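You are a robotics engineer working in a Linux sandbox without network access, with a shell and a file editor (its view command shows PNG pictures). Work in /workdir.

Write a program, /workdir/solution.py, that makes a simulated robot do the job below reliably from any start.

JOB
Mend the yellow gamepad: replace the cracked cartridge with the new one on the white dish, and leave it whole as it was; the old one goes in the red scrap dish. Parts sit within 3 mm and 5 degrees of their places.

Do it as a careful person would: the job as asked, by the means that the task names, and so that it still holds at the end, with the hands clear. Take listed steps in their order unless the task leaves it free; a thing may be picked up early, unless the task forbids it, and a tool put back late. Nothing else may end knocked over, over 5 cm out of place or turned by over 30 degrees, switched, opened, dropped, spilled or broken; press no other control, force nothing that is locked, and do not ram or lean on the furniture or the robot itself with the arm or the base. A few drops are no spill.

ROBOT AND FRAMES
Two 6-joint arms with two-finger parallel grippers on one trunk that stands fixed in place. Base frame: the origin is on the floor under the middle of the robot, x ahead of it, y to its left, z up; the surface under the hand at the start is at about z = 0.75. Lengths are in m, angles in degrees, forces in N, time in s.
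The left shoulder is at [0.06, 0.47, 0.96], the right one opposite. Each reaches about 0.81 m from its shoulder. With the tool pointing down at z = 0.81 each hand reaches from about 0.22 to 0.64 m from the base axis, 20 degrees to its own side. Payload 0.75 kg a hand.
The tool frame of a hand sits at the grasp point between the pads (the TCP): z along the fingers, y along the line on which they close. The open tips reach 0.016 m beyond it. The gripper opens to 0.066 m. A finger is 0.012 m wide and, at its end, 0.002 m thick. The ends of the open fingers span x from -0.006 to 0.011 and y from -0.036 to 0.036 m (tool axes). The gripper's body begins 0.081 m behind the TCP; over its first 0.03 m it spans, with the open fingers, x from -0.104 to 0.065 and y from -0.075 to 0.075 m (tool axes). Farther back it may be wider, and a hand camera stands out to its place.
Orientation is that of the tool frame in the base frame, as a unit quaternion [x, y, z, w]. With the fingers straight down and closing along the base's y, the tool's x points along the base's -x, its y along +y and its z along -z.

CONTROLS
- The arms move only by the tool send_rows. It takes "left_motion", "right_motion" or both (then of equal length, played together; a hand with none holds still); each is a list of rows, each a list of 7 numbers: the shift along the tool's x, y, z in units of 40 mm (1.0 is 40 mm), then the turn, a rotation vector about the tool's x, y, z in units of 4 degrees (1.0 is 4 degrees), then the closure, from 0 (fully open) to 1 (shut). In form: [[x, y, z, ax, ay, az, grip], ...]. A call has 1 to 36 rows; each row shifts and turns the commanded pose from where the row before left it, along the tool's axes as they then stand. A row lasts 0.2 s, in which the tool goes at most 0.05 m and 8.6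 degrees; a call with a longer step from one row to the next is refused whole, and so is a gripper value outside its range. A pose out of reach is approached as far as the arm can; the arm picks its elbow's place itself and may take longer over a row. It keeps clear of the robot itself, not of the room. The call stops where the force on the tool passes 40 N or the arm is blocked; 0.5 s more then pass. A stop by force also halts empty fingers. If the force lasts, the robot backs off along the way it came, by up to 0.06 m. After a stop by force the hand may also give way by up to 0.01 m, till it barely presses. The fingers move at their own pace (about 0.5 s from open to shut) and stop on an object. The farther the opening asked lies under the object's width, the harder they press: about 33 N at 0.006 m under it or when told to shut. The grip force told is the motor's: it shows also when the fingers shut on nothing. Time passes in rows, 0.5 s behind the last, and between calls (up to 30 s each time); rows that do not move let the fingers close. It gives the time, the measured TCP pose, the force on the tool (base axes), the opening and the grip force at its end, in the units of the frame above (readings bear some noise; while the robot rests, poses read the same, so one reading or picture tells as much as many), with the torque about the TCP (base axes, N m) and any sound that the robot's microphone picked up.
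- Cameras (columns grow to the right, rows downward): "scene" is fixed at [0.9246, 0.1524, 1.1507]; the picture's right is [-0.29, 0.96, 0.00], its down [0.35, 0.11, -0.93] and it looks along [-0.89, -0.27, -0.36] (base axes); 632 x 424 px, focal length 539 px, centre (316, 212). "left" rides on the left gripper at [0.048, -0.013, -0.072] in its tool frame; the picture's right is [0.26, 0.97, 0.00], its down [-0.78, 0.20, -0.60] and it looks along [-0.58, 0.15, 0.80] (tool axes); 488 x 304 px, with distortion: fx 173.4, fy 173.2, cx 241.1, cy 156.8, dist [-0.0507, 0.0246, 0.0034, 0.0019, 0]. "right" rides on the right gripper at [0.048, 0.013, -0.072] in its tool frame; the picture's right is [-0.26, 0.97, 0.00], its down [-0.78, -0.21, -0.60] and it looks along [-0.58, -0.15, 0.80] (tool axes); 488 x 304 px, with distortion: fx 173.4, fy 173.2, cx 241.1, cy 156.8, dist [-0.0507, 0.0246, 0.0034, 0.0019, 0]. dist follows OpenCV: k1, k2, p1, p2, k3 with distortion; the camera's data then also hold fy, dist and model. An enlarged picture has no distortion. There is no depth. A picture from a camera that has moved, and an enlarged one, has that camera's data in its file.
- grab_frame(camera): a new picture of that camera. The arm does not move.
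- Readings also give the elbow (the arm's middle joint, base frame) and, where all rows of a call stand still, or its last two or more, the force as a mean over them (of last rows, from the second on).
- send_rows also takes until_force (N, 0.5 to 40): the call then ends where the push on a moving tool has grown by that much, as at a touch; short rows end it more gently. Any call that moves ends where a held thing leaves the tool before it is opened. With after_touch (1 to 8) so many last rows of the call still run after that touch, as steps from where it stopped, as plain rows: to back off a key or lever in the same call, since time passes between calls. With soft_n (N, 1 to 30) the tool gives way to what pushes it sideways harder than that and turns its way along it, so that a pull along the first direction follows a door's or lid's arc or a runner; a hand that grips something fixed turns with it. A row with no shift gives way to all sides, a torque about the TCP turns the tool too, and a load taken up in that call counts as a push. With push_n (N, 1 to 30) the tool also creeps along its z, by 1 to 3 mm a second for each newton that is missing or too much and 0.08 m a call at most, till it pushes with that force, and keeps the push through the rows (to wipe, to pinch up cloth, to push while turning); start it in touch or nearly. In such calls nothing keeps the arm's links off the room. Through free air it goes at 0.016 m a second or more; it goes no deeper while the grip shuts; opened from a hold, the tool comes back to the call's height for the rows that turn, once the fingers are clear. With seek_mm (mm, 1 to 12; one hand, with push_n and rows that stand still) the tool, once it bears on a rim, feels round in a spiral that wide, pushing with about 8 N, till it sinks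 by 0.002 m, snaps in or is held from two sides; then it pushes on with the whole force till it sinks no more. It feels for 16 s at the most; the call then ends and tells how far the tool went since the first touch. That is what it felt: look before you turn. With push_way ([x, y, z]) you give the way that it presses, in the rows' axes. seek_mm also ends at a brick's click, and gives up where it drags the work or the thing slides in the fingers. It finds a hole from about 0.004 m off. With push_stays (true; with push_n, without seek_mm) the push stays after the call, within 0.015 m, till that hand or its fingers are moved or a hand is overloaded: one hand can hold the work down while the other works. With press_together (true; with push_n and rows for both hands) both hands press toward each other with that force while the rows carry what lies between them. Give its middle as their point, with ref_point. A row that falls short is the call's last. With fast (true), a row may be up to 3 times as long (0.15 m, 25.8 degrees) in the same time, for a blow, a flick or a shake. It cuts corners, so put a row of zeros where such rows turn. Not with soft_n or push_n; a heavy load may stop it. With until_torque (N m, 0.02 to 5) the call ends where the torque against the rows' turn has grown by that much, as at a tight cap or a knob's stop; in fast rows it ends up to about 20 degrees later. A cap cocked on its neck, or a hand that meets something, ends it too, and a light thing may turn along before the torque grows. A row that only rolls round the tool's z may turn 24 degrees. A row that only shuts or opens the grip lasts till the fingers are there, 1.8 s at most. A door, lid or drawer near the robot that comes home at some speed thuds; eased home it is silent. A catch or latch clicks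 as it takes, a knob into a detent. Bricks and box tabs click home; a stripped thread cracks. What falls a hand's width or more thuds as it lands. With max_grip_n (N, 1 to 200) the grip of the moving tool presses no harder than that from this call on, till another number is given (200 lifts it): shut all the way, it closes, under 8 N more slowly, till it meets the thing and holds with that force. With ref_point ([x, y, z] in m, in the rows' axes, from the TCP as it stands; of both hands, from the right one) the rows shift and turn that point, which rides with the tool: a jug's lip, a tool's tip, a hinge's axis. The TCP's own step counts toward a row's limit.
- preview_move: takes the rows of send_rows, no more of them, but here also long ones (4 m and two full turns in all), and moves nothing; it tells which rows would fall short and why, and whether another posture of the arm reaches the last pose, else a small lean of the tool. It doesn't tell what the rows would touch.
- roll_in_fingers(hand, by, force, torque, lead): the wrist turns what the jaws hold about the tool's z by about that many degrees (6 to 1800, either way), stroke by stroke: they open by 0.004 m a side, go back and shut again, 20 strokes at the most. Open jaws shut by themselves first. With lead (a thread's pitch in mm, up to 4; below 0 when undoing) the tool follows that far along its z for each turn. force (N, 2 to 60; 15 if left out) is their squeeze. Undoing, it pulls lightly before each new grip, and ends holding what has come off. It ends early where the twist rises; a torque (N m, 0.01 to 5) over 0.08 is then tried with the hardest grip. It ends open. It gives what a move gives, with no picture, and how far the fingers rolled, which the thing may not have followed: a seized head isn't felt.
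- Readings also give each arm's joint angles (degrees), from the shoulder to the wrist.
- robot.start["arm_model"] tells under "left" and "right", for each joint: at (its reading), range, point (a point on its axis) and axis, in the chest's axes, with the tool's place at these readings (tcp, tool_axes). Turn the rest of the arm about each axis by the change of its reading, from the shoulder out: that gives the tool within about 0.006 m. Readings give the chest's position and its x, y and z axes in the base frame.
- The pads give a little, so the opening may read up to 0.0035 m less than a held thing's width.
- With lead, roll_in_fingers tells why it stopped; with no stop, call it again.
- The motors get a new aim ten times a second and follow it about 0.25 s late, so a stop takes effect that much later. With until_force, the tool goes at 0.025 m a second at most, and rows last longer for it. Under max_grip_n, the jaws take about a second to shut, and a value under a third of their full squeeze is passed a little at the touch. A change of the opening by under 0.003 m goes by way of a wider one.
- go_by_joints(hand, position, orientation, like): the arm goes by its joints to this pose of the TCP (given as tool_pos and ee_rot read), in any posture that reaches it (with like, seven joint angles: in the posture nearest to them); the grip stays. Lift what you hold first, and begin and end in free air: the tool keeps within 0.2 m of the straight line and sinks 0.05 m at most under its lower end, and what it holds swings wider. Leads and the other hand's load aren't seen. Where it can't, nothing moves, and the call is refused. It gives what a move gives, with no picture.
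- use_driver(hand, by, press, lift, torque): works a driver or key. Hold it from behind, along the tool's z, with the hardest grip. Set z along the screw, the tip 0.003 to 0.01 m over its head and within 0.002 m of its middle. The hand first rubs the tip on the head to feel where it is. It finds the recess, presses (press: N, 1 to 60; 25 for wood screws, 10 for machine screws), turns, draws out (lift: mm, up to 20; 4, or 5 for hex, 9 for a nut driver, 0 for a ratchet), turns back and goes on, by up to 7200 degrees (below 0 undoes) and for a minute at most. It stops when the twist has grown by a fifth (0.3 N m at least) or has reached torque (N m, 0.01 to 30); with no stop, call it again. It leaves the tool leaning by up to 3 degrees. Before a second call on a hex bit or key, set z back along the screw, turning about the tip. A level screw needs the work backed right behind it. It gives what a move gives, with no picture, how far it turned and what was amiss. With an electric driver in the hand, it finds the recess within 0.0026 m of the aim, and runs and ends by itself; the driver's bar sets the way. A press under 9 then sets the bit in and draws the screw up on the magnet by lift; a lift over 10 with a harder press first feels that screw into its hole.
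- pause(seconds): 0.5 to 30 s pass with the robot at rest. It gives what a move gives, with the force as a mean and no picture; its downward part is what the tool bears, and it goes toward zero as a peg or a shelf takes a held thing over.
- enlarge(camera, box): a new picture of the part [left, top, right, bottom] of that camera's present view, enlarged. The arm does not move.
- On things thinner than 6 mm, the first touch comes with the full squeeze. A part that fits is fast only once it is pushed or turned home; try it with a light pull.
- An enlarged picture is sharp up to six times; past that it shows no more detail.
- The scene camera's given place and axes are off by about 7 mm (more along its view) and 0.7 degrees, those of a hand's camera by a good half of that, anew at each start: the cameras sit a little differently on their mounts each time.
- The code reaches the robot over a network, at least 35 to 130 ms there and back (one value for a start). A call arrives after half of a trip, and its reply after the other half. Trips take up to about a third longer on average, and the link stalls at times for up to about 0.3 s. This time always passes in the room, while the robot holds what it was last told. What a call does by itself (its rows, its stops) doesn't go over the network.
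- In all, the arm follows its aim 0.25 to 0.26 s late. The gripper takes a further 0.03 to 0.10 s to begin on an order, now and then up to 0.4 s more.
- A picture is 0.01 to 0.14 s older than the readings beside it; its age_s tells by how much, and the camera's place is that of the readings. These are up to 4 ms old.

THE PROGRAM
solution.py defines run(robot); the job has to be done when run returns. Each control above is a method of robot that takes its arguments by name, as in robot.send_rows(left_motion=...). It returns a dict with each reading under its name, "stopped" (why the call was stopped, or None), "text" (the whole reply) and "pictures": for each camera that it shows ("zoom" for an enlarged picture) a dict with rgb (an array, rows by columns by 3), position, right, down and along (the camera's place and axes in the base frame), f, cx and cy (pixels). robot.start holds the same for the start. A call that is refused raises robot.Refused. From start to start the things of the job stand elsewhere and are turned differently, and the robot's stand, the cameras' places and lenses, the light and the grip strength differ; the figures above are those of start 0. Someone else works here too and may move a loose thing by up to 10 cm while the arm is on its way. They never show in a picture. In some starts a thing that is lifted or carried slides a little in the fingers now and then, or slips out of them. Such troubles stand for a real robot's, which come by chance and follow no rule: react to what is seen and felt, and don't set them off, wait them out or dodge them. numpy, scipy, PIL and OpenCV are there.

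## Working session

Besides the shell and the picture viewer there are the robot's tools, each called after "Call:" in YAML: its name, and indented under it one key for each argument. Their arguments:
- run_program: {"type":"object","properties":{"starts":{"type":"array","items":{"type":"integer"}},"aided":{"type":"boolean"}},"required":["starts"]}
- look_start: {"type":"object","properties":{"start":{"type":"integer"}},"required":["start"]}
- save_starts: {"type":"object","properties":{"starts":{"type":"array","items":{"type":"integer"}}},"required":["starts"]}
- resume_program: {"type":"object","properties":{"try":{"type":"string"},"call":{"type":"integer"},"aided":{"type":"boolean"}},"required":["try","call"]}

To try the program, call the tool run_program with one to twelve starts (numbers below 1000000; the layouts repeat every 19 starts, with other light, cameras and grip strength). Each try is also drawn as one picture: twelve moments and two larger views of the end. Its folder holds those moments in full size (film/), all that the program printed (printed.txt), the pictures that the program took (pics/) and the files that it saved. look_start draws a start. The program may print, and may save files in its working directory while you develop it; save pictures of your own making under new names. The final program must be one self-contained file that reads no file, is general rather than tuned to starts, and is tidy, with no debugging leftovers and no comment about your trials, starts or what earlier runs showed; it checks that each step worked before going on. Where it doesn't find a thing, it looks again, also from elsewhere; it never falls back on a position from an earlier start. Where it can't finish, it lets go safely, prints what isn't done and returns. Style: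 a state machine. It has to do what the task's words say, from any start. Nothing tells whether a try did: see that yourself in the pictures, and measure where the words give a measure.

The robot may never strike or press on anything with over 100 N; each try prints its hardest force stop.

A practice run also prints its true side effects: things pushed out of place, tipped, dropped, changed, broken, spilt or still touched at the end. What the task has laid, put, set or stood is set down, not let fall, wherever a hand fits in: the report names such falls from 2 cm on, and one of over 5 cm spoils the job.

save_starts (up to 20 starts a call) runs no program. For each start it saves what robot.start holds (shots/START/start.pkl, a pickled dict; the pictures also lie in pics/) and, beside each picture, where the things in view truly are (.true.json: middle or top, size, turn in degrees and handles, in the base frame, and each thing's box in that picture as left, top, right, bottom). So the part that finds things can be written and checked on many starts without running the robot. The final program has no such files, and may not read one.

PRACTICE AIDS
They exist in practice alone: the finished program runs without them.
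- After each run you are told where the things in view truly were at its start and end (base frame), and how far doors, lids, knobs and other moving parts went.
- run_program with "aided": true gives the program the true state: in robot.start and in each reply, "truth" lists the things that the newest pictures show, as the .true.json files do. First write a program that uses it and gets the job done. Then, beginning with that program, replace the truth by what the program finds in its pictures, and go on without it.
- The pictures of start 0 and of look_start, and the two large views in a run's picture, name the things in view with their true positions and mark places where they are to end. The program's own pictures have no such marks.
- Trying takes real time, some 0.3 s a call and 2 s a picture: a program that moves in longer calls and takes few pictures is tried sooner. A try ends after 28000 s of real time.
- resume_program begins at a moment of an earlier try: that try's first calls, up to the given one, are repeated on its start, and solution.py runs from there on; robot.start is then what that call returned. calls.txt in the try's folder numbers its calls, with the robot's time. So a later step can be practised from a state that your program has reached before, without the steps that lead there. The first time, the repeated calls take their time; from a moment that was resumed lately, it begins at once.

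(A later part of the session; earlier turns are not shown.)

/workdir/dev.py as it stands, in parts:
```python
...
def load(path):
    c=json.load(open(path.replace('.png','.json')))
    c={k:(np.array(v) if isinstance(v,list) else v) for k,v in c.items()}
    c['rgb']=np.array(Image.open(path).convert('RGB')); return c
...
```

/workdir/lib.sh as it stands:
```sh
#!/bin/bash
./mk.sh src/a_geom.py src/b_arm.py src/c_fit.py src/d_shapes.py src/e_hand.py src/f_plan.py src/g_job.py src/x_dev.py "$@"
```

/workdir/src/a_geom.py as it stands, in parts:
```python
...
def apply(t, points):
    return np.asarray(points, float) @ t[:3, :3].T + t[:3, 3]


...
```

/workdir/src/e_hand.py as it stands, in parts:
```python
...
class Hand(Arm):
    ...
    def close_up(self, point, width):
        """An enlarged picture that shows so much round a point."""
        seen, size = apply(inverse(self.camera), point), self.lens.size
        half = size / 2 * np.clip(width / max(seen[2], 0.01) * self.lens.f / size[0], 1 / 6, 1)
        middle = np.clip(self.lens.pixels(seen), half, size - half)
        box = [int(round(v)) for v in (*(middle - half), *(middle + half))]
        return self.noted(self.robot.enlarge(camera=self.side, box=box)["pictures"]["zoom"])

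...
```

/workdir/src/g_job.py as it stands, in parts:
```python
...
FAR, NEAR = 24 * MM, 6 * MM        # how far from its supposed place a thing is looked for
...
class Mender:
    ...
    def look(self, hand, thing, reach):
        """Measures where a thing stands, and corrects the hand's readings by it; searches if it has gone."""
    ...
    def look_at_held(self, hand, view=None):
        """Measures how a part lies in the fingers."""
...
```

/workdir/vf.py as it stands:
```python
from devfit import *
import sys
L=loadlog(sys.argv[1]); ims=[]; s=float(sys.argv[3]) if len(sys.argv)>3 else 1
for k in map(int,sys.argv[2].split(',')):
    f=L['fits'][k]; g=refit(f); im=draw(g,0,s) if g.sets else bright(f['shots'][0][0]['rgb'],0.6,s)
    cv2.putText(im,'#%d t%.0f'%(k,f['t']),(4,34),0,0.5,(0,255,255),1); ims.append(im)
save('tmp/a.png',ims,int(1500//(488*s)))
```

```bash
cd /workdir && cut -c1-170 runs/032_start3/log.txt | grep -v likely | sed -n '25,400p' | grep -v ' go d' | head -230
```

```text
  65.2     fit#10 hold_pad_down/look/fit_thing yellow share 0.91 n 296 [ 0.8 -0.2 -0.2 -0.  -0.1  0.1]
  68.9     l GO d [-0.9  1.7 -7.7] err [-0.1  0.9 -1.3] F [-2.2  2.8  0.7] gap 0.0
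  70.4     l GO d [ 0.1 -0.9 -1.7] err [ 0.  -0.6  1.4] F [-1.9  2.1  0.9] gap 0.0
  72.1     l GO d [-0.   0.6 -4.4] err [ 0.5 -1.6  4.4] F [-0.7  0.9  2.8] gap 0.0
  73.7     l GO d [ 0.  0. -4.] err [ 1.5 -1.8  4.2] F [-2.3  2.7  4.8] gap 0.0
  75.6     fit#11 take/look/fit_thing yellow share 0.91 n 296 [ 1.5 -3.5 -0.1  0.   0.  -0.4]
  79.2     fit#12 take/look/fit_thing yellow share 0.91 n 300 [ 0.5 -0.6  0.  -0.   0.   0. ]
  80.7       HEARD ['pop']
  82.1     r GO d [0. 0. 3.] err [1.1 0.4 0.5] F [ 2.2  0.4 -1.1] gap 17.8
  84.0     r GO d [-1.1 -0.4 14.5] err [0.7 0.6 0.9] F [-0.3  0.  -0.7] gap 17.8
  92.5     fit#13 g/take/look_at_held black share 0.93 n 56 [-0.9 -0.1  0.1  0.1 -0.3  0. ]
  92.5 CHOOSE thumb grip TABLE right turn -179 lean 20 to [ 410. -290.  750.] -93  cpu 0.0
  92.5 LAY thumb grip right
  95.2     fit#14 g/lay/look_at_held black share 1.00 n 61 [-0.1 -0.   0.2  0.1  0.1  0. ]
  99.2     r GO d [-0.2  1.2 -5.4] err [-0.1 -0.4 -0.9] F [ 0.1  0.1 -0.9] gap 17.8
 100.7     r GO d [ 0.1  0.4 -2.1] err [1.7 0.9 0.6] F [ 2.2  0.8 -0.9] gap 17.8
 102.3     r GO d [-1.7 -0.9 -3.6] err [1.3 1.1 2.4] F [-1.8 -0.8  6.3] gap 17.8
 106.6     r GO d [ 0.  0. 40.] err [ 0.8  0.5 -0.4] F [-0.2  0.  -0.5] gap 32.6
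 106.6     fit#15 lay/look/fit_thing black share 1.00 n 67 [ 0.6  1.3  0.3 -0.3  0.2 -0. ]
 106.6 CHOOSE thumb grip TABLE right turn 180 lean 28 to [ 330. -330.  750.] -93 helper cpu 0.1
 106.6 TAKE thumb grip right
 110.3     fit#16 take/look/fit_thing yellow share 0.93 n 300 [-0.9  1.  -0.   0.2 -0.1  0.4]
 117.2     fit#17 hold_pad_down/look/fit_thing yellow share 0.92 n 270 [ 0.7 -2.6  0.7 -0.1  0.  -0. ]
 119.3     fit#18 hold_pad_down/look/fit_thing yellow share 0.96 n 292 [ 1.5  0.3 -0.2  0.  -0.1  0.3]
 123.0     l GO d [-0.3 -0.6 -5.5] err [ 0.6  0.6 -1.3] F [-1.1  1.1  0.1] gap 0.0
 124.5     l GO d [-0.6 -0.6 -1.7] err [-0.  -0.5  2. ] F [ 1.  -0.3 -0.9] gap 0.0
 126.2     l GO d [ 0.   0.5 -5. ] err [ 0.2 -1.6  4.3] F [-0.5  0.4 -0.2] gap 0.0
 127.8     l GO d [ 0.  0. -4.] err [ 0.9 -1.8  3.8] F [-0.2 -0.7  0.1] gap 0.0
 129.7     fit#19 take/look/fit_thing yellow share 0.94 n 270 [ 0.7 -2.3 -0.3 -0.3  0.3 -0.2]
 133.3     fit#20 take/look/fit_thing yellow share 0.95 n 253 [-0.1 -0.7 -0.2 -0.1  0.   0. ]
 136.2       HEARD ['pop']
 136.2     r GO d [0. 0. 3.] err [ 0.4 -0.2  0.2] F [-0.1 -0.1 -1.1] gap 17.8
 138.1     r GO d [-0.4  0.2 14.8] err [ 0.3 -0.2  0.1] F [ 0.7  0.8 -0.7] gap 17.8
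 146.3     fit#21 g/take/look_at_held black share 0.98 n 55 [-0.6 -0.1  0.6  0.   0.7  0. ]
 146.3 CHOOSE thumb grip TABLE right turn -179 lean 27 to [ 330. -330.  750.] -92  cpu 0.0
 146.3 LAY thumb grip right
 149.7     fit#22 g/lay/look_at_held black share 1.00 n 59 [-0.2 -0.   0.2 -0.  -0.9 -0. ]
 153.5     r GO d [-1.2 -0.  -5.9] err [-0.  -0.9 -0.2] F [-2.3  0.1 -0.2] gap 17.8
 154.9     r GO d [ 0.   0.9 -2.8] err [ 0.8 -0.3 -0.1] F [ 0.7 -0.2 -2.3] gap 17.8
 156.4     r GO d [-0.8  0.3 -2.9] err [2.1 0.7 2. ] F [-0.2 -0.2  0.6] gap 17.8
 158.1     r GO d [-2.1 -0.7 -5. ] err [3.2 1.3 4.5] F [-3.7 -1.  11.4] gap 17.8
 162.3     r GO d [ 0.  0. 40.] err [ 1.  -0.2  0.7] F [ 0.   0.  -0.3] gap 32.6
 162.3     fit#23 lay/look/fit_thing black share 0.98 n 63 [ 0.4  0.2  1.  -0.1  0.2 -0. ]
 162.3 CHOOSE cover TABLE right turn 180 lean 20 to [ 390. -390.  750.] -93 helper cpu 0.1
 162.3 TAKE cover right
 166.5     fit#24 take/look/fit_thing yellow share 0.96 n 273 [ 0.3  2.9  1.9  0.9 -0.2 -0.2]
 173.5     fit#25 hold_pad_down/look/fit_thing yellow share 0.94 n 237 [-1.3 -1.1  0.   0.2  0.2 -0.7]
 175.6     fit#26 hold_pad_down/look/fit_thing yellow share 0.94 n 239 [ 0.9  0.  -0.4  0.1  0.1  0.2]
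 179.3     l GO d [-0.8 -0.3 -6.2] err [ 0.2  1.1 -1.6] F [-2.2  1.3 -1.2] gap 0.0
 180.8     l GO d [-0.2 -1.1 -1.4] err [ 0.7 -0.1  1. ] F [ 1.7 -1.9 -0.7] gap 0.0
 182.4     l GO d [-0.7  0.1 -4. ] err [ 1.8 -1.6  4.1] F [-0.7 -0.5  2.4] gap 0.0
 184.1     l GO d [ 0.  0. -4.] err [ 1.6 -1.3  4.6] F [-1.2  1.7  0.3] gap 0.0
 186.0     fit#27 take/look/fit_thing yellow share 0.97 n 265 [ 0.3 -1.3 -0.3 -0.2 -0.  -0.3]
 189.6     fit#28 take/look/fit_thing yellow share 0.93 n 247 [ 0.1 -0.7 -0.3 -0.1 -0.2  0. ]
 193.9     r GO d [0. 0. 3.] err [-0.5 -0.5 -2.7] F [ 2.4  2.6 -2.8] gap 28.9
 195.6       HEARD ['pop']
 195.6     r GO d [0.5 0.5 5.7] err [-0.7 -0.6  0.5] F [ 0.4  1.2 -0.6] gap 28.9
 197.7     r GO d [ 0.7  0.6 22.5] err [1.2 1.5 1.4] F [ 2.6  2.1 -0.3] gap 28.9
 206.0     fit#29 g/take/look_at_held grey share 0.79 n 126 [ 0.3 -0.2  0.6  0.1 -0.3 -0.3]
 206.0 CHOOSE cover TABLE right turn 179 lean 20 to [ 390. -390.  750.] -92  cpu 0.1
 206.0 LAY cover right
 209.9     fit#30 g/lay/look_at_held grey share 0.63 n 104 [-0.1  0.  -0.1 -0.   0.3  0. ]
 213.7     r GO d [-0.9  0.3 -6. ] err [-0.6 -0.1  0.2] F [-0.8  1.  -0.7] gap 28.9
 215.1     r GO d [ 0.6  0.1 -3.2] err [0.4 0.2 0.6] F [ 1.3 -0.2 -0.8] gap 28.9
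 216.6     r GO d [-0.4 -0.2 -3.6] err [ 1.  -0.   2.2] F [-3.9 -1.   5. ] gap 28.9
 220.8     r GO d [ 0.  0. 40.] err [-0.  -0.1  0.5] F [ 2.5 -0.3 -1.5] gap 41.8
 220.8     fit#31 lay/look/fit_thing grey share 0.99 n 188 [ 0.1  0.2  0.1 -0.3  0.  -0.1]
 220.8 DIAGNOSE cracked cartridge right
 229.1     fit#32 hover_over_pad/look/fit_thing yellow share 0.75 n 325 [-2.8  5.2 -2.3  0.4  0.2  1.4]
 229.1     fit#33 hover_over_pad/look/fit_thing yellow share 0.73 n 331 [-0.1  0.2  0.6 -0.1  0.4 -0.1]
 229.1 CHOOSE cracked cartridge DISH right turn 180 lean 20 to [330.3 -20.9 754. ] -97  cpu 0.0
 229.1 TAKE cracked cartridge right
 240.3     fit#34 take/look/fit_thing yellow share 0.88 n 310 [ 1.9 -5.3  2.9 -0.6  0.3 -0.9]
 242.5     fit#35 take/look/fit_thing yellow share 0.91 n 304 [-0.5 -1.3 -0.3  0.2  0.1  0. ]
 246.1     fit#36 take/look/fit_thing yellow share 0.85 n 274 [-0.1 -0.3 -0.2  0.  -0.2 -0.1]
 249.3     r GO d [ 0.  0. 15.] err [1.1 0.7 0.1] F [ 0.1  2.  -2. ] gap 20.7
 249.3     fit#37 g/take/look_at_held brown share 0.96 n 193 [-0.3 -0.1  0.6 -0.1  0.4  0.1]
 249.3 CHOOSE cracked cartridge DISH right turn -179 lean 19 to [330.3 -20.9 754. ] -97  cpu 0.0
 249.3 LAY cracked cartridge right
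 253.1     fit#38 lay/look/fit_thing red share 1.00 n 97 [-6.6  5.7 -0.   0.1  0.2  0.7]
 254.7     fit#39 g/lay/look_at_held brown share 0.95 n 188 [-0.   0.  -0.  -0.1  0.  -0. ]
 258.4     r GO d [ 0.7  1.2 -4.9] err [0.9 0.5 0.6] F [ 0.3  0.5 -1. ] gap 20.7
 259.8     r GO d [-0.9 -0.5 -3.6] err [0.4 0.3 1. ] F [-1.1  0.3  2.9] gap 20.7
 261.5     r GO d [-0.4 -0.3 -4. ] err [1.1 1.4 3.9] F [-1.5 -1.4  3.8] gap 20.7
 265.8     r GO d [ 0.  0. 40.] err [ 0.7  0.2 -2.8] F [ 3.   3.7 -1.2] gap 33.7
 265.8     fit#40 lay/look/fit_thing brown share 0.90 n 170 [ 0.9  1.3  0.5  0.3 -0.1 -0.3]
 265.8 CHOOSE new cartridge PAD right turn 0 lean 20 to [ 334.6 -206.1  769.5] -3  cpu 0.0
 265.8 TAKE new cartridge right
 276.4     fit#41 take/look/fit_thing teal share 0.92 n 99 [-9.4 13.4 -0.2  0.1 -0.1  1.6]
 278.8     fit#42 take/look/fit_thing teal share 0.84 n 155 [-0.7 -0.7 -0.4  0.2 -0.1 -0.1]
 282.3     fit#43 take/look/fit_thing teal share 0.78 n 169 [-0.  -0.5  0.4  0.3 -0.2  0. ]
 285.6     r GO d [ 0.  0. 12.] err [-1.1 -0.9 -5.1] F [ 2.3  3.8 -1.8] gap 20.7
 285.6     fit#44 g/take/look_at_held teal share 0.79 n 157 [-0.3 -0.  -0.8  0.1  0.4 -0. ]
 285.6 CHOOSE new cartridge PAD right turn 0 lean 19 to [ 334.6 -206.1  769.5] -3  cpu 0.0
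 285.6 SEAT new cartridge right
 290.4     fit#45 seat/look/fit_thing yellow share 0.87 n 170 [-5.   7.  -0.   0.3  0.6  1.4]
 299.7     fit#46 measure/look/fit_thing yellow share 0.88 n 210 [-0.7 -0.5 -0.1  0.1  0.4 -0.1]
 299.7     fit#47 seat/measure/look_at_held teal share 0.90 n 69 [ 0.   0.   0.7 -0.   0.1  0. ]
 309.1     fit#48 measure/look/fit_thing yellow share 0.91 n 226 [ 0.4 -0.   0.4 -0.1 -0.1 -0. ]
 309.1     fit#49 seat/measure/look_at_held teal share 0.91 n 72 [ 0.2  0.  -0.3 -0.   0.4  0. ]
 318.5     fit#50 measure/look/fit_thing yellow share 0.88 n 213 [-0.1 -0.1 -0.2  0.1  0.   0. ]
 318.5     fit#51 seat/measure/look_at_held teal share 0.88 n 69 [-0.2 -0.   0.3 -0.  -0.1  0. ]
 321.0     r GO d [-0.6 -0.3 -8.7] err [-0.6 -0.9 -0.9] F [ 0.2  0.5 -1.2] gap 20.7
 321.0     fit#52 measure/look/fit_thing yellow share 0.88 n 213 [-0.2  0.2  0.   0.  -0.1 -0.1]
 321.0     fit#53 seat/measure/look_at_held teal share 0.93 n 68 [-0.1 -0.1  0.3 -0.  -0.1 -0. ]
 322.9     r GO d [-0.2  0.7  0.7] err [ 0.  -0.8  0.3] F [ 0.1 -0.2 -2. ] gap 20.7
 322.9     fit#54 measure/look/fit_thing yellow share 0.87 n 204 [-0.2 -0.1  0.1 -0.   0.1 -0. ]
 322.9     fit#55 seat/measure/look_at_held teal share 0.93 n 67 [-0.  -0.   0.1 -0.   0.  -0. ]
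 325.0     r GO d [-0.4  0.6 -4.9] err [-0.2 -0.4  2.1] F [ 0.  -0.9  3.7] gap 20.7
 329.3     r GO d [ 0.  0. 40.] err [-0.6 -0.2  0.7] F [ 1.   0.1 -0.7] gap 33.7
 329.3     fit#56 seat/look/fit_thing yellow share 0.92 n 321 [ 1.4  0.1 -0.2  0.3  0.2  0.1]
 329.3     fit#57 g/seat/sits_well teal share 0.93 n 83 [ 0.2 -0.1  0.9 -0.4 -0.6 -0.1]
 329.3 CHOOSE cover PAD right turn 0 lean 20 to [ 335.9 -184.2  776.5] -93  cpu 0.0
 329.3 TAKE cover right
 335.3     fit#58 take/look/fit_thing grey share 0.99 n 156 [ 6.5  1.2 -1.  -0.3 -0.2 -0.5]
 337.4     fit#59 take/look/fit_thing grey share 0.98 n 182 [-1.3  0.8 -0.6 -0.5 -0.2 -0. ]
 340.9     fit#60 take/look/fit_thing grey share 0.94 n 181 [-0.7  0.3  0.3 -0.1 -0.2 -0.1]
 349.9     r GO d [ 0.  0. 12.] err [0.9 0.9 0. ] F [ 2.7  1.1 -1.3] gap 28.9
 349.9     fit#61 g/take/look_at_held grey share 0.77 n 127 [-0.1 -0.1  0.3  0.1 -0.2 -0.1]
 349.9 CHOOSE cover PAD right turn 0 lean 20 to [ 335.9 -184.2  776.5] -93  cpu 0.0
 349.9 SEAT cover right
 353.5     fit#62 seat/look/fit_thing yellow share 0.95 n 103 [ 2.1 -0.6 -1.8  0.1 -1.5 -0.2]
 355.4     fit#63 measure/look/fit_thing yellow share 0.96 n 140 [ 0.1  0.2  0.4 -0.1  0.3 -0. ]
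 355.4     fit#64 seat/measure/look_at_held grey share 0.73 n 105 [-0.2 -0.   0.1  0.   0.4  0. ]
 357.9     r GO d [-0.4 -0.2 -8.2] err [-0.7  0.5  0.1] F [-1.8 -1.6  0. ] gap 28.9
 357.9     fit#65 measure/look/fit_thing yellow share 0.92 n 146 [ 0.  -0.  -0.1 -0.2  0.2 -0.1]
 357.9     fit#66 seat/measure/look_at_held grey share 0.89 n 125 [ 0.1 -0.   0.1  0.  -0.6  0. ]
 360.7     r GO d [  0.3  -0.3 -14.2] err [0.6 0.4 0.3] F [-0.6 -1.6 -0.3] gap 28.9
 360.7     fit#67 measure/look/fit_thing yellow share 0.89 n 144 [-0.2 -0.1  0.3 -0.   0.2 -0. ]
 360.7     fit#68 seat/measure/look_at_held grey share 0.96 n 122 [-0.  -0.  -0.2  0.   0.5 -0. ]
 362.8       HEARD ['snap']
 362.8     r GO d [-1.  -0.7 -5.3] err [0.4 0.8 1.4] F [0.9 1.6 1.3] gap 28.9
 367.0     r GO d [ 0.  0. 40.] err [-0.4  0.1 -2.7] F [ 1.4  1.8 -1.2] gap 41.8
 367.0     fit#69 seat/look/fit_thing yellow share 0.96 n 304 [ 1.2  1.4 -0.2  0.2 -0.1  0.1]
 367.0     fit#70 g/seat/sits_well grey share 0.80 n 110 [-0.1  0.   0.2  0.  -0.5  0.3]
 367.0 CHOOSE thumb grip PAD right turn 14 lean 20 to [ 334.6 -206.1  787.5] -93  cpu 0.1
 367.0 TAKE thumb grip right
 370.6     fit#71 take/look/fit_thing black share 1.00 n 52 [ 0.4  3.4  0.3  0.1 -0.1  0. ]
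 372.7     fit#72 take/look/fit_thing black share 1.00 n 70 [-0.4 -0.1  0.7  0.2 -0.1  0. ]
 376.2     fit#73 take/look/fit_thing black share 0.99 n 80 [-0.  -0.2  0.4  0.1 -0.  -0. ]
 379.4     r GO d [ 0.  0. 12.] err [-0.1 -0.1 -1.8] F [ 3.9  2.6 -1.8] gap 17.8
 379.4     fit#74 g/take/look_at_held black share 1.00 n 63 [ 0.4 -0.1  0.6  0.1 -0.2  0. ]
 379.4 CHOOSE thumb grip PAD right turn 15 lean 20 to [ 334.6 -206.1  787.5] -93  cpu 0.0
 379.4 SEAT thumb grip right
 382.3     fit#75 seat/look/fit_thing yellow share 0.97 n 169 [-0.3  0.2 -1.  -0.2  0.2  0.2]
 391.6     fit#76 measure/look/fit_thing yellow share 0.98 n 170 [ 0.  -0.1 -0.2  0.1  0.1 -0. ]
 391.6     fit#77 seat/measure/look_at_held black share 0.92 n 22 [ 0.3 -0.  -0.3  0.  -0.1  0. ]
 391.6     fit#78 seat/measure/look_at_held black share 0.92 n 22 [ 0.3 -0.  -0.3  0.  -0.1  0. ]
 391.6   !! Trouble the thumb grip does not show in the fingers
 391.6 RECOVER thumb grip right
 394.9     r GO d [ 0.  0. 30.] err [-0.3  0.2 -0.9] F [ 2.1  3.2 -0.5] gap 17.8
 394.9 CHOOSE thumb grip TABLE right turn 15 lean 20 to [ 410. -290.  750.] -93  cpu 0.1
 394.9 LAY thumb grip right
 397.5     fit#79 g/lay/look_at_held black share 1.00 n 63 [-0.1 -0.   0.2  0.   0.1  0. ]
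 401.3     r GO d [ 2.  -0.4 -5.5] err [-0.2  0.1  0.6] F [-2.2 -2.  -0.2] gap 17.8
 402.8     r GO d [ 0.2 -0.1 -3.6] err [-0.4  0.3  1. ] F [-0.4 -1.2  0.9] gap 17.8
 404.4     r GO d [ 0.4 -0.3 -4. ] err [0.1 0.4 3.8] F [-3.9 -1.   9.6] gap 17.8
 408.6     r GO d [ 0.  0. 40.] err [-0.4 -0.3 -0.5] F [ 1.5  1.4 -1.8] gap 32.9
 408.6     fit#80 lay/look/fit_thing black share 1.00 n 70 [ 0.7  0.2  0.1  0.1 -0.3  0. ]
 408.6 SURVEY thumb grip right
 420.8     fit#81 survey/search/fit_thing yellow share 0.90 n 255 [-2.3  7.8 -2.  -1.   0.9  3. ]
 420.8     fit#82 survey/search/fit_thing red share 0.94 n 114 [ 0.2 -1.7 -0.2 -0.4  0.1 -1.3]
 420.8     fit#83 survey/search/fit_thing black share 0.97 n 33 [-0.7  1.6 -1.6  0.2 -0.   0. ]
 420.8     fit#84 survey/search/fit_thing black share 1.00 n 35 [-0.6  1.3 -1.6 -0.   0.1  0. ]
 431.9     fit#85 survey/search/fit_thing yellow share 0.93 n 340 [ 3.8  0.1  0.7  1.3 -0.4  3.9]
 437.8   found [('gamepad', array([ 342., -187.,  -94.])), ('scrap dish', array([338., -20.,  96.])), ('thumb grip', array([ 412., -297.,  -93.])), ('thumb grip', array([
 444.7 CHOOSE thumb grip PAD right turn 59 lean 20 to [ 340.1 -209.4  787.5] -94  cpu 0.1
 444.7 TAKE thumb grip right
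 451.3     fit#86 take/look/fit_thing black share 1.00 n 56 [ 5.7  6.8 -0.3  0.1 -0.3  0. ]
 453.6     fit#87 take/look/fit_thing black share 1.00 n 70 [-0.6  0.3  0.4  0.2 -0.   0. ]
 457.3     fit#88 take/look/fit_thing black share 1.00 n 82 [-0.3  0.2  0.   0.   0.  -0. ]
 462.1     r GO d [ 0.  0. 12.] err [-1.  -0.  -0.7] F [ 0.   0.1 -1.4] gap 17.8
 462.1     fit#89 g/take/look_at_held black share 1.00 n 60 [-0.8 -0.1 -0.1  0.  -0.3  0. ]
 462.1 CHOOSE thumb grip PAD right turn 60 lean 20 to [ 340.1 -209.4  787.5] -94  cpu 0.0
 462.1 SEAT thumb grip right
 464.9     fit#90 seat/look/fit_thing yellow share 0.93 n 177 [ 0.7  2.8 -0.5 -0.   0.4  0.4]
 469.8     fit#91 measure/look/fit_thing yellow share 0.95 n 176 [-0.7  0.2 -0.5  0.  -0.3 -0. ]
 469.8     fit#92 seat/measure/look_at_held black share 0.95 n 21 [-1.1  0.1  2.  -0.   1.9  0. ]
 469.8     fit#93 seat/measure/look_at_held black share 0.95 n 21 [-1.1  0.1  2.  -0.   1.9  0. ]
 469.8   !! Trouble the thumb grip does not show in the fingers
 469.8 RECOVER thumb grip right
 473.2     r GO d [ 0.  0. 30.] err [-0.7 -0.8 -0.4] F [ 0.  -0.7 -1.6] gap 17.8
 473.2 CHOOSE thumb grip TABLE right turn 60 lean 20 to [430. -90. 750.] -94  cpu 0.0
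 473.2 LAY thumb grip right
 476.5     fit#94 g/lay/look_at_held black share 1.00 n 61 [-0.1 -0.   0.2  0.   0.1  0. ]
 480.3     r GO d [ 0.4  1.5 -5. ] err [0.2 1.1 0.2] F [ 0.3  0.1 -0.1] gap 17.8
 481.8     r GO d [-0.2 -1.1 -3.2] err [0.7 0.7 0.2] F [ 0.1  1.1 -0.8] gap 17.8
 483.3     r GO d [-0.7 -0.7 -3.2] err [0.9 0.9 2.9] F [-2.1 -3.8  0.8] gap 17.8
 484.9     r GO d [-0.9 -0.9 -5.9] err [2.  2.  5.9] F [-0.5  1.2  4.6] gap 17.8
 489.1     r GO d [ 0.  0. 40.] err [-0.7  0.2 -4.3] F [ 1.6  3.6 -1.2] gap 32.6
 489.1     fit#95 lay/look/fit_thing black share 1.00 n 68 [ 0.7  0.2  0.5  0.1 -0.1  0. ]
```

View /workdir/runs/032_start3/film.png

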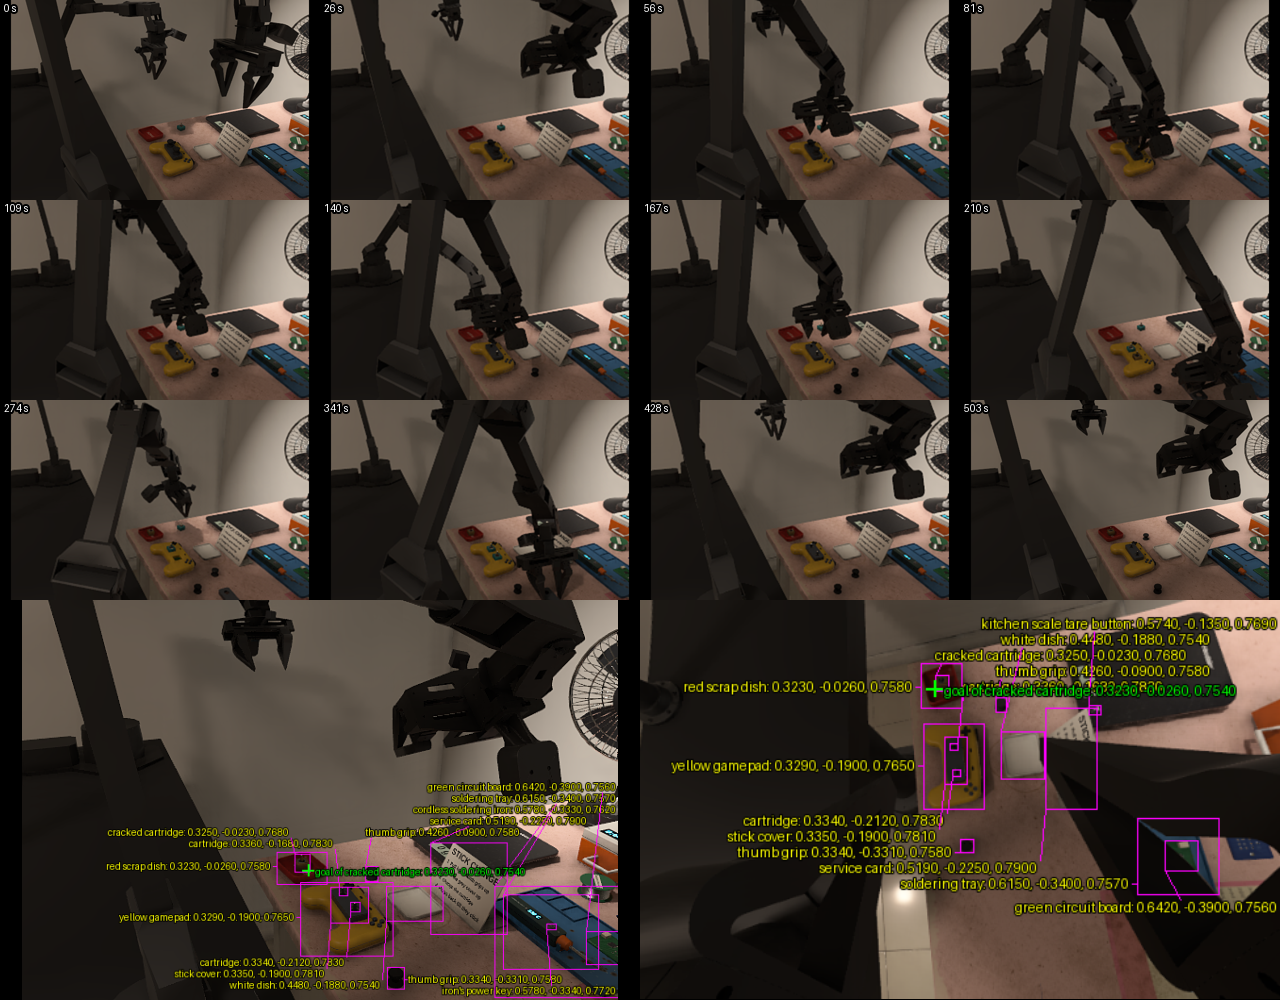

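```bash
cd /workdir && python vf.py 032 43,44,57,77,92,95 1.0 && python - <<'EOF'
import json,glob
for s in range(19):
    T={}
    for f in glob.glob('shots/%d/pics/*.true.json'%s):
        d=json.load(open(f)); 
        for t in (d if isinstance(d,list) else d.get('things',d)):
            if isinstance(t,dict) and 'name' in t: T.setdefault(t['name'],t)
    k=[k for k in T['cartridge'] if 'turn' in k or 'yaw' in k] if 'cartridge' in T else None
    if k: print(s,T['cartridge'][k[0]],T['yellow gamepad'][k[0]],round((T['cartridge'][k[0]]-T['yellow gamepad'][k[0]]+180)%360-180),T['cartridge'].get('size'),end=' | ')
EOF
```

```text
0 92.0 -104.0 -164 [0.022, 0.022, 0.028] | 1 -79.0 -75.0 -4 [0.022, 0.022, 0.028] | 2 -32.0 -99.0 67 [0.022, 0.022, 0.028] | 3 -166.0 -92.0 -74 [0.022, 0.022, 0.028] | 4 -70.0 -81.0 11 [0.022, 0.022, 0.028] | 5 128.0 -103.0 -129 [0.022, 0.022, 0.028] | 6 151.0 -100.0 -109 [0.022, 0.022, 0.028] | 7 18.0 -74.0 92 [0.022, 0.022, 0.028] | 8 -161.0 -80.0 -81 [0.022, 0.022, 0.028] | 9 -92.0 -98.0 6 [0.022, 0.022, 0.028] | 10 -102.0 -98.0 -4 [0.022, 0.022, 0.028] | 11 -177.0 -82.0 -95 [0.022, 0.022, 0.028] | 12 -8.0 -83.0 75 [0.022, 0.022, 0.028] | 13 -95.0 -87.0 -8 [0.022, 0.022, 0.028] | 14 143.0 -89.0 -128 [0.022, 0.022, 0.028] | 15 55.0 -113.0 168 [0.022, 0.022, 0.028] | 16 -163.0 -95.0 -68 [0.022, 0.022, 0.028] | 17 116.0 -95.0 -149 [0.022, 0.022, 0.028] | 18 77.0 -107.0 -176 [0.022, 0.022, 0.028] | 
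```

View /workdir/tmp/a.png

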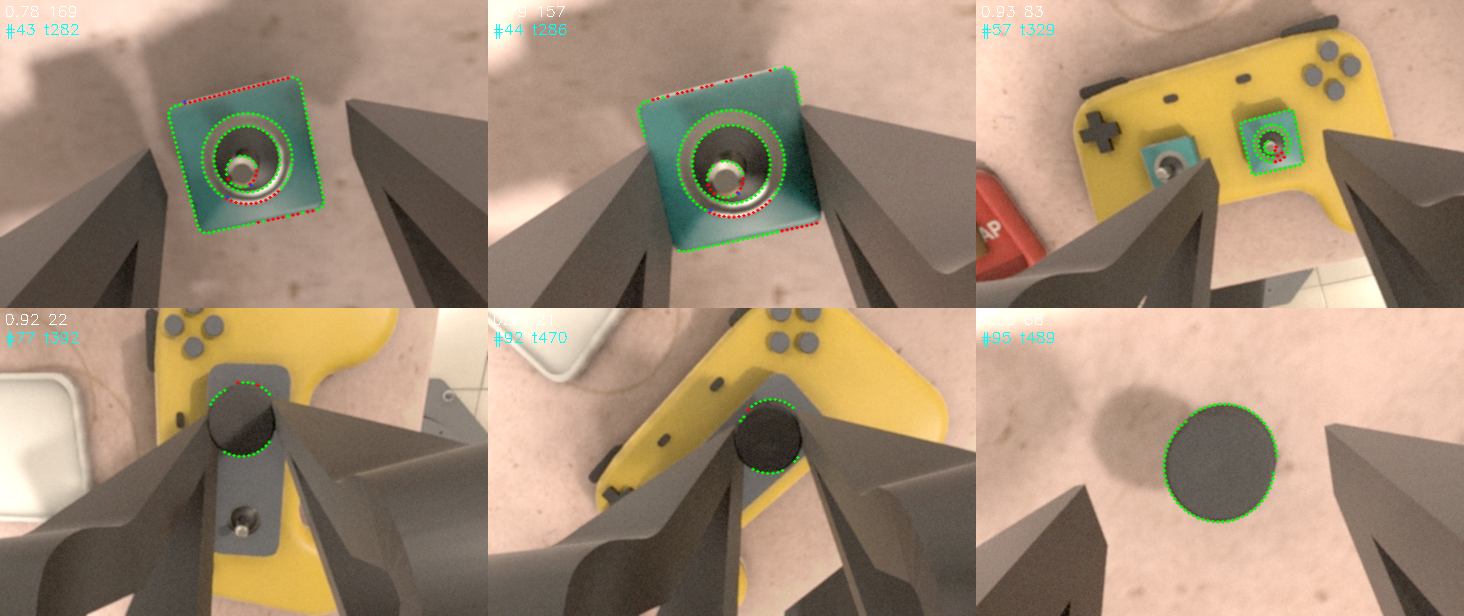

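```bash
cd /workdir && cat > ed.py <<'EOF'
def sub(f,a,b,n=1):
    f='src/'+{'a':'a_geom','b':'b_arm','c':'c_fit','d':'d_shapes','e':'e_hand','f':'f_plan','g':'g_job','x':'x_dev'}.get(f,f)+'.py'
    s=open(f).read(); assert s.count(a)==n,(f,a,s.count(a)); open(f,'w').write(s.replace(a,b))
EOF
python - <<'EOF'
from ed import sub
sub('g','def look_at_held(self, hand, view=None):','def look_at_held(self, hand):')
sub('g','''        if view is None:
            view = hand.close_up(apply(hand.pose @ hand.hold, part.middle), part.span)''','''        view = hand.close_up(apply(hand.pose @ hand.hold, part.middle), part.span)''')
sub('g','''            self.look_at_held(hand, self.look(hand, self.pad, NEAR))''','''            self.look(hand, self.pad, NEAR)
            self.look_at_held(hand)''')
sub('x','MOST_TROUBLES=2','MOST_TROUBLES=3')
EOF
./lib.sh
```

```text
1565 solution.py
```

Call:
run_program:
  starts: [0,1,4,8,12,15]

```text
start 0: the program ran to its end; ended at 1311 s after 921 calls; force stops 0; side effects: none; picture: runs/033_start0/film.png
truly, at the start (base frame, m): yellow gamepad middle [0.339, -0.07, 0.765], turned -104.0 degrees; cartridge middle [0.444, -0.012, 0.764], turned 92.0 degrees; stick cover middle [0.344, -0.072, 0.781], turned -104.0 degrees; thumb grip middle [0.349, -0.05, 0.796], turned -104.0 degrees; thumb grip middle [0.339, -0.093, 0.796], turned -104.0 degrees; red scrap dish top [0.394, 0.109, 0.754], turned -167.0 degrees; red scrap dish middle [0.394, 0.109, 0.758], turned -167.0 degrees; service card middle [0.519, -0.125, 0.79], turned -90.0 degrees; white dish middle [0.448, -0.088, 0.754], turned -90.0 degrees; iron's power key middle [0.578, -0.234, 0.772], slid to -0.0 (shut 0.0, open 0.002); cordless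 soldering iron middle [0.578, -0.233, 0.762], turned -90.0 degrees; soldering tray middle [0.615, -0.24, 0.757], turned -90.0 degrees; green circuit board middle [0.642, -0.29, 0.756], turned -90.0 degrees
truly, at the end (base frame, m): yellow gamepad middle [0.339, -0.07, 0.765], turned -104.0 degrees; cartridge middle [0.444, -0.012, 0.764], turned 92.0 degrees; stick cover middle [0.344, -0.072, 0.781], turned -104.0 degrees; thumb grip middle [0.349, -0.05, 0.796], turned -104.0 degrees; thumb grip middle [0.339, -0.093, 0.796], turned -104.0 degrees; red scrap dish top [0.394, 0.109, 0.754], turned -167.0 degrees; iron's power key middle [0.578, -0.234, 0.772], slid to -0.0 (shut 0.0, open 0.002); cordless soldering iron middle [0.578, -0.233, 0.762], turned -90.0 degrees; service card middle [0.519, -0.125, 0.79], turned -90.0 degrees; red scrap dish middle [0.394, 0.109, 0.758], turned -167.0 degrees; soldering tray middle [0.615, -0.24, 0.757], turned -90.0 degrees; white dish middle [0.448, -0.088, 0.754], turned -90.0 degrees; green circuit board middle [0.642, -0.29, 0.756], turned -90.0 degrees; kitchen scale tare button middle [0.574, -0.035, 0.769], slid to -0.0 (shut 0.0, open 0.002); blue circuit board middle [0.735, -0.26, 0.753], turned -90.0 degrees
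truly, parts that move: iron's power key slides from 0 (shut) to 2 (open) mm: -0 at the start, -0 to -0 on the way, -0 at the end; kitchen scale tare button slides from 0 (shut) to 2 (open) mm: -0 at the start, -0 to -0 on the way, -0 at the end
Not done: thumb grip to the table; thumb grip to the table; cover to the table; cracked cartridge to the dish; new cartridge to the pad.
t 1311.2 cpu 161 fits 234

start 1: the program ran to its end; ended at 1312 s after 987 calls; force stops 0; side effects: none; picture: runs/033_start1/film.png
truly, at the start (base frame, m): yellow gamepad middle [0.397, 0.104, 0.765], turned -75.0 degrees; cartridge middle [0.368, -0.033, 0.764], turned -79.0 degrees; stick cover middle [0.402, 0.106, 0.781], turned -75.0 degrees; thumb grip middle [0.396, 0.127, 0.796], turned -75.0 degrees; thumb grip middle [0.408, 0.085, 0.796], turned -75.0 degrees; red scrap dish top [0.515, 0.122, 0.754], turned -90.0 degrees; white dish middle [0.498, -0.038, 0.754], turned -90.0 degrees; red scrap dish middle [0.515, 0.122, 0.758], turned -90.0 degrees; service card middle [0.569, -0.075, 0.79], turned -90.0 degrees
truly, at the end (base frame, m): yellow gamepad middle [0.397, 0.109, 0.765], turned -73.0 degrees; cartridge middle [0.396, 0.132, 0.783], turned -73.0 degrees; cartridge middle [0.408, 0.09, 0.783], turned -73.0 degrees; stick cover middle [0.453, -0.161, 0.755], turned -77.0 degrees; thumb grip middle [0.437, -0.031, 0.758], turned -73.0 degrees; thumb grip middle [0.379, -0.106, 0.758], turned -42.0 degrees; cracked cartridge middle [0.517, 0.119, 0.768], turned -75.0 degrees; red scrap dish top [0.515, 0.122, 0.754], turned -90.0 degrees; red scrap dish middle [0.515, 0.122, 0.758], turned -90.0 degrees
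truly, parts that move: iron's power key slides from 0 (shut) to 2 (open) mm: -0 at the start, -0 to -0 on the way, -0 at the end; kitchen scale tare button slides from 0 (shut) to 2 (open) mm: -0 at the start, -0 to -0 on the way, -0 at the end; curing drawer slides from 0 (shut) to 92 (open) mm: 0 at the start, 0 to 0 on the way, 0 at the end
Trouble in TAKE: the cover does not come off
Trouble in TAKE: the cover is not in sight
Trouble in TAKE: the cover is not in sight
Not done: cover to the pad; thumb grip to the pad; thumb grip to the pad.
t 1311.6 cpu 66 fits 335

start 4: the program ran to its end; ended at 671 s after 513 calls; force stops 0; side effects: none; picture: runs/033_start4/film.png
truly, at the start (base frame, m): yellow gamepad middle [0.393, -0.079, 0.765], turned -81.0 degrees; cartridge middle [0.56, -0.048, 0.764], turned -70.0 degrees; stick cover middle [0.399, -0.078, 0.781], turned -81.0 degrees; thumb grip middle [0.395, -0.056, 0.796], turned -81.0 degrees; thumb grip middle [0.402, -0.1, 0.796], turned -81.0 degrees; red scrap dish top [0.515, 0.022, 0.754], turned -90.0 degrees; white dish middle [0.498, -0.138, 0.754], turned -90.0 degrees; service card middle [0.569, -0.175, 0.79], turned -90.0 degrees; red scrap dish middle [0.515, 0.022, 0.758], turned -90.0 degrees; kitchen scale tare button middle [0.624, -0.085, 0.769], slid to -0.0 (shut 0.0, open 0.002); cordless soldering iron middle [0.628, -0.283, 0.762], turned -90.0 degrees
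truly, at the end (base frame, m): yellow gamepad middle [0.39, -0.08, 0.765], turned -83.0 degrees; cartridge middle [0.393, -0.057, 0.783], turned -83.0 degrees; cartridge middle [0.398, -0.1, 0.783], turned -83.0 degrees; stick cover middle [0.395, -0.079, 0.781], turned -83.0 degrees; thumb grip middle [0.393, -0.057, 0.796], turned -68.0 degrees; thumb grip middle [0.398, -0.101, 0.796], turned -81.0 degrees; cracked cartridge middle [0.516, 0.021, 0.768], turned -75.0 degrees; red scrap dish top [0.515, 0.022, 0.754], turned -90.0 degrees; service card middle [0.569, -0.175, 0.79], turned -90.0 degrees; white dish middle [0.498, -0.138, 0.754], turned -90.0 degrees; iron's power key middle [0.628, -0.284, 0.772], slid to -0.0 (shut 0.0, open 0.002); cordless soldering iron middle [0.628, -0.283, 0.762], turned -90.0 degrees; soldering tray middle [0.665, -0.29, 0.757], turned -90.0 degrees; green circuit board middle [0.692, -0.34, 0.756], turned -90.0 degrees; red scrap dish middle [0.515, 0.022, 0.758], turned -90.0 degrees; kitchen scale tare button middle [0.624, -0.085, 0.769], slid to -0.0 (shut 0.0, open 0.002)
truly, parts that move: kitchen scale tare button slides from 0 (shut) to 2 (open) mm: -0 at the start, -0 to -0 on the way, -0 at the end; iron's power key slides from 0 (shut) to 2 (open) mm: -0 at the start, -0 to -0 on the way, -0 at the end
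Trouble in TAKE: the thumb grip does not come off
Trouble in SEAT: the thumb grip does not go in
t 671.1 cpu 42 fits 188

start 8: the program ran to its end; ended at 554 s after 438 calls; force stops 0; side effects: none; picture: runs/033_start8/film.png
truly, at the start (base frame, m): yellow gamepad middle [0.339, 0.157, 0.765], turned -80.0 degrees; cartridge middle [0.457, 0.145, 0.764], turned -161.0 degrees; stick cover middle [0.345, 0.158, 0.781], turned -80.0 degrees; thumb grip middle [0.341, 0.18, 0.796], turned -80.0 degrees; thumb grip middle [0.349, 0.137, 0.796], turned -80.0 degrees; red scrap dish top [0.308, 0.009, 0.754], turned -79.0 degrees; red scrap dish middle [0.308, 0.009, 0.758], turned -79.0 degrees; white dish middle [0.448, 0.012, 0.754], turned -90.0 degrees; service card middle [0.519, -0.025, 0.79], turned -90.0 degrees; kitchen scale tare button middle [0.574, 0.065, 0.769], slid to -0.0 (shut 0.0, open 0.002); cordless soldering iron middle [0.578, -0.133, 0.762], turned -90.0 degrees
truly, at the end (base frame, m): yellow gamepad middle [0.34, 0.166, 0.765], turned -79.0 degrees; cartridge middle [0.342, 0.188, 0.783], turned -79.0 degrees; cartridge middle [0.44, 0.143, 0.764], turned -171.0 degrees; stick cover middle [0.366, -0.109, 0.755], turned -80.0 degrees; thumb grip middle [0.509, 0.192, 0.758], turned -80.0 degrees; thumb grip middle [0.444, 0.211, 0.758], turned -80.0 degrees; cracked cartridge middle [0.31, 0.005, 0.768], turned -93.0 degrees; red scrap dish top [0.308, 0.009, 0.754], turned -79.0 degrees; iron's power key middle [0.578, -0.134, 0.772], slid to -0.0 (shut 0.0, open 0.002); cordless soldering iron middle [0.578, -0.133, 0.762], turned -90.0 degrees; green circuit board middle [0.642, -0.19, 0.756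], turned -90.0 degrees; soldering tray middle [0.615, -0.14, 0.757], turned -90.0 degrees; thumb stick middle [0.576, -0.57, 0.782], turned to -0.0 degrees (shut 0.0, open 20.0); kitchen scale tare button middle [0.574, 0.065, 0.769], slid to -0.0 (shut 0.0, open 0.002); service card middle [0.519, -0.025, 0.79], turned -90.0 degrees; white dish middle [0.448, 0.012, 0.754], turned -90.0 degrees
truly, parts that move: kitchen scale tare button slides from 0 (shut) to 2 (open) mm: -0 at the start, -0 to -0 on the way, -0 at the end; iron's power key slides from 0 (shut) to 2 (open) mm: -0 at the start, -0 to -0 on the way, -0 at the end; thumb stick turns from 0 (shut) to 20 (open) degrees: -0 at the start, -0 to -0 on the way, -0 at the end; thumb stick turns from 0 (shut) to 20 (open) degrees: -0 at the start, -0 to -0 on the way, -0 at the end; thumb stick turns from 0 (shut) to 20 (open) degrees: -0 at the start, -0 to -0 on the way, -0 at the end; curing drawer slides from 0 (shut) to 92 (open) mm: 0 at the start, 0 to 0 on the way, 0 at the end
Trouble in TAKE: the thumb grip does not come off
Trouble in SEAT: the new cartridge does not go in
Trouble in TAKE: the new cartridge is not in sight
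Not done: new cartridge to the pad.
t 554.0 cpu 47 fits 171

start 12: the program ran to its end; ended at 541 s after 398 calls; force stops 0; side effects: none; picture: runs/033_start12/film.png
truly, at the start (base frame, m): yellow gamepad middle [0.43, 0.004, 0.765], turned -83.0 degrees; cartridge middle [0.494, -0.186, 0.764], turned -8.0 degrees; stick cover middle [0.435, 0.004, 0.781], turned -83.0 degrees; thumb grip middle [0.433, 0.026, 0.796], turned -83.0 degrees; thumb grip middle [0.438, -0.017, 0.796], turned -83.0 degrees; red scrap dish top [0.565, 0.072, 0.754], turned -90.0 degrees; white dish middle [0.548, -0.088, 0.754], turned -90.0 degrees; service card middle [0.619, -0.125, 0.79], turned -90.0 degrees; iron's power key middle [0.678, -0.234, 0.772], slid to -0.0 (shut 0.0, open 0.002); cordless soldering iron middle [0.678, -0.233, 0.762], turned -90.0 degrees; red scrap dish middle [0.565, 0.072, 0.758], turned -90.0 degrees; kitchen scale tare button middle [0.674, -0.035, 0.769], slid to -0.0 (shut 0.0, open 0.002); soldering tray middle [0.715, -0.24, 0.757], turned -90.0 degrees; green circuit board middle [0.742, -0.29, 0.756], turned -90.0 degrees
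truly, at the end (base frame, m): yellow gamepad middle [0.433, -0.002, 0.765], turned -84.0 degrees; cartridge middle [0.437, 0.02, 0.783], turned -84.0 degrees; cartridge middle [0.441, -0.024, 0.783], turned 6.0 degrees; stick cover middle [0.506, -0.184, 0.755], turned -84.0 degrees; thumb grip middle [0.43, -0.196, 0.758], turned -84.0 degrees; thumb grip middle [0.433, -0.132, 0.758], turned -84.0 degrees; cracked cartridge middle [0.565, 0.068, 0.768], turned -61.0 degrees; red scrap dish top [0.565, 0.072, 0.754], turned -90.0 degrees; red scrap dish middle [0.565, 0.072, 0.758], turned -90.0 degrees; white dish middle [0.548, -0.088, 0.754], turned -90.0 degrees; service card middle [0.619, -0.125, 0.79], turned -90.0 degrees; iron's power key middle [0.678, -0.234, 0.772], slid to -0.0 (shut 0.0, open 0.002); cordless soldering iron middle [0.678, -0.233, 0.762], turned -90.0 degrees
truly, parts that move: iron's power key slides from 0 (shut) to 2 (open) mm: -0 at the start, -0 to -0 on the way, -0 at the end; kitchen scale tare button slides from 0 (shut) to 2 (open) mm: -0 at the start, -0 to -0 on the way, -0 at the end
Trouble in TAKE: the thumb grip does not come off
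Trouble in SEAT: the right arm does not get to its place
Trouble in SEAT: the right arm does not get to its place
Not done: cover to the pad; thumb grip to the pad; thumb grip to the pad.
t 540.8 cpu 33 fits 118

start 15: the program ran to its end; ended at 695 s after 463 calls; force stops 0; side effects: none; picture: runs/033_start15/film.png
truly, at the start (base frame, m): yellow gamepad middle [0.277, 0.034, 0.765], turned -113.0 degrees; cartridge middle [0.445, 0.041, 0.764], turned 55.0 degrees; stick cover middle [0.282, 0.032, 0.781], turned -113.0 degrees; thumb grip middle [0.291, 0.053, 0.796], turned -113.0 degrees; thumb grip middle [0.274, 0.012, 0.796], turned -113.0 degrees; red scrap dish top [0.415, 0.122, 0.754], turned -90.0 degrees; service card middle [0.469, -0.075, 0.79], turned -90.0 degrees; white dish middle [0.398, -0.038, 0.754], turned -90.0 degrees; iron's power key middle [0.528, -0.184, 0.772], slid to -0.0 (shut 0.0, open 0.002); cordless soldering iron middle [0.528, -0.183, 0.762], turned -90.0 degrees; kitchen scale tare button middle [0.524, 0.015, 0.769], slid to -0.0 (shut 0.0, open 0.002); red scrap dish middle [0.415, 0.122, 0.758], turned -90.0 degrees; soldering tray middle [0.565, -0.19, 0.757], turned -90.0 degrees; green circuit board middle [0.592, -0.24, 0.756], turned -90.0 degrees; kitchen scale middle [0.61, 0.07, 0.759], turned -90.0 degrees; solder reel middle [0.679, -0.128, 0.762], turned -130.0 degrees
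truly, at the end (base frame, m): yellow gamepad middle [0.288, 0.055, 0.765], turned -115.0 degrees; cartridge middle [0.284, 0.032, 0.783], turned 65.0 degrees; stick cover middle [0.293, 0.052, 0.781], turned -114.0 degrees; thumb grip middle [0.302, 0.072, 0.796], turned -116.0 degrees; thumb grip middle [0.284, 0.032, 0.796], turned -115.0 degrees; cracked cartridge middle [0.417, 0.12, 0.768], turned -120.0 degrees; red scrap dish top [0.415, 0.122, 0.754], turned -90.0 degrees; iron's power key middle [0.528, -0.184, 0.772], slid to -0.0 (shut 0.0, open 0.002); cordless soldering iron middle [0.528, -0.183, 0.762], turned -90.0 degrees; soldering tray middle [0.565, -0.19, 0.757], turned -90.0 degrees; green circuit board middle [0.592, -0.24, 0.756], turned -90.0 degrees; service card middle [0.469, -0.075, 0.79], turned -90.0 degrees; red scrap dish middle [0.415, 0.122, 0.758], turned -90.0 degrees; white dish middle [0.398, -0.038, 0.754], turned -90.0 degrees; blue circuit board middle [0.685, -0.21, 0.753], turned -90.0 degrees; kitchen scale tare button middle [0.524, 0.015, 0.769], slid to -0.0 (shut 0.0, open 0.002)
truly, parts that move: iron's power key slides from 0 (shut) to 2 (open) mm: -0 at the start, -0 to -0 on the way, -0 at the end; kitchen scale tare button slides from 0 (shut) to 2 (open) mm: -0 at the start, -0 to -0 on the way, -0 at the end; thumb stick turns from 0 (shut) to 20 (open) degrees: -0 at the start, -0 to -0 on the way, -0 at the end
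Trouble in TAKE: the cover does not come off
Trouble in SEAT: the left arm does not get to its place
t 694.9 cpu 37 fits 150
```

```bash
nproc
```

```text
2
```

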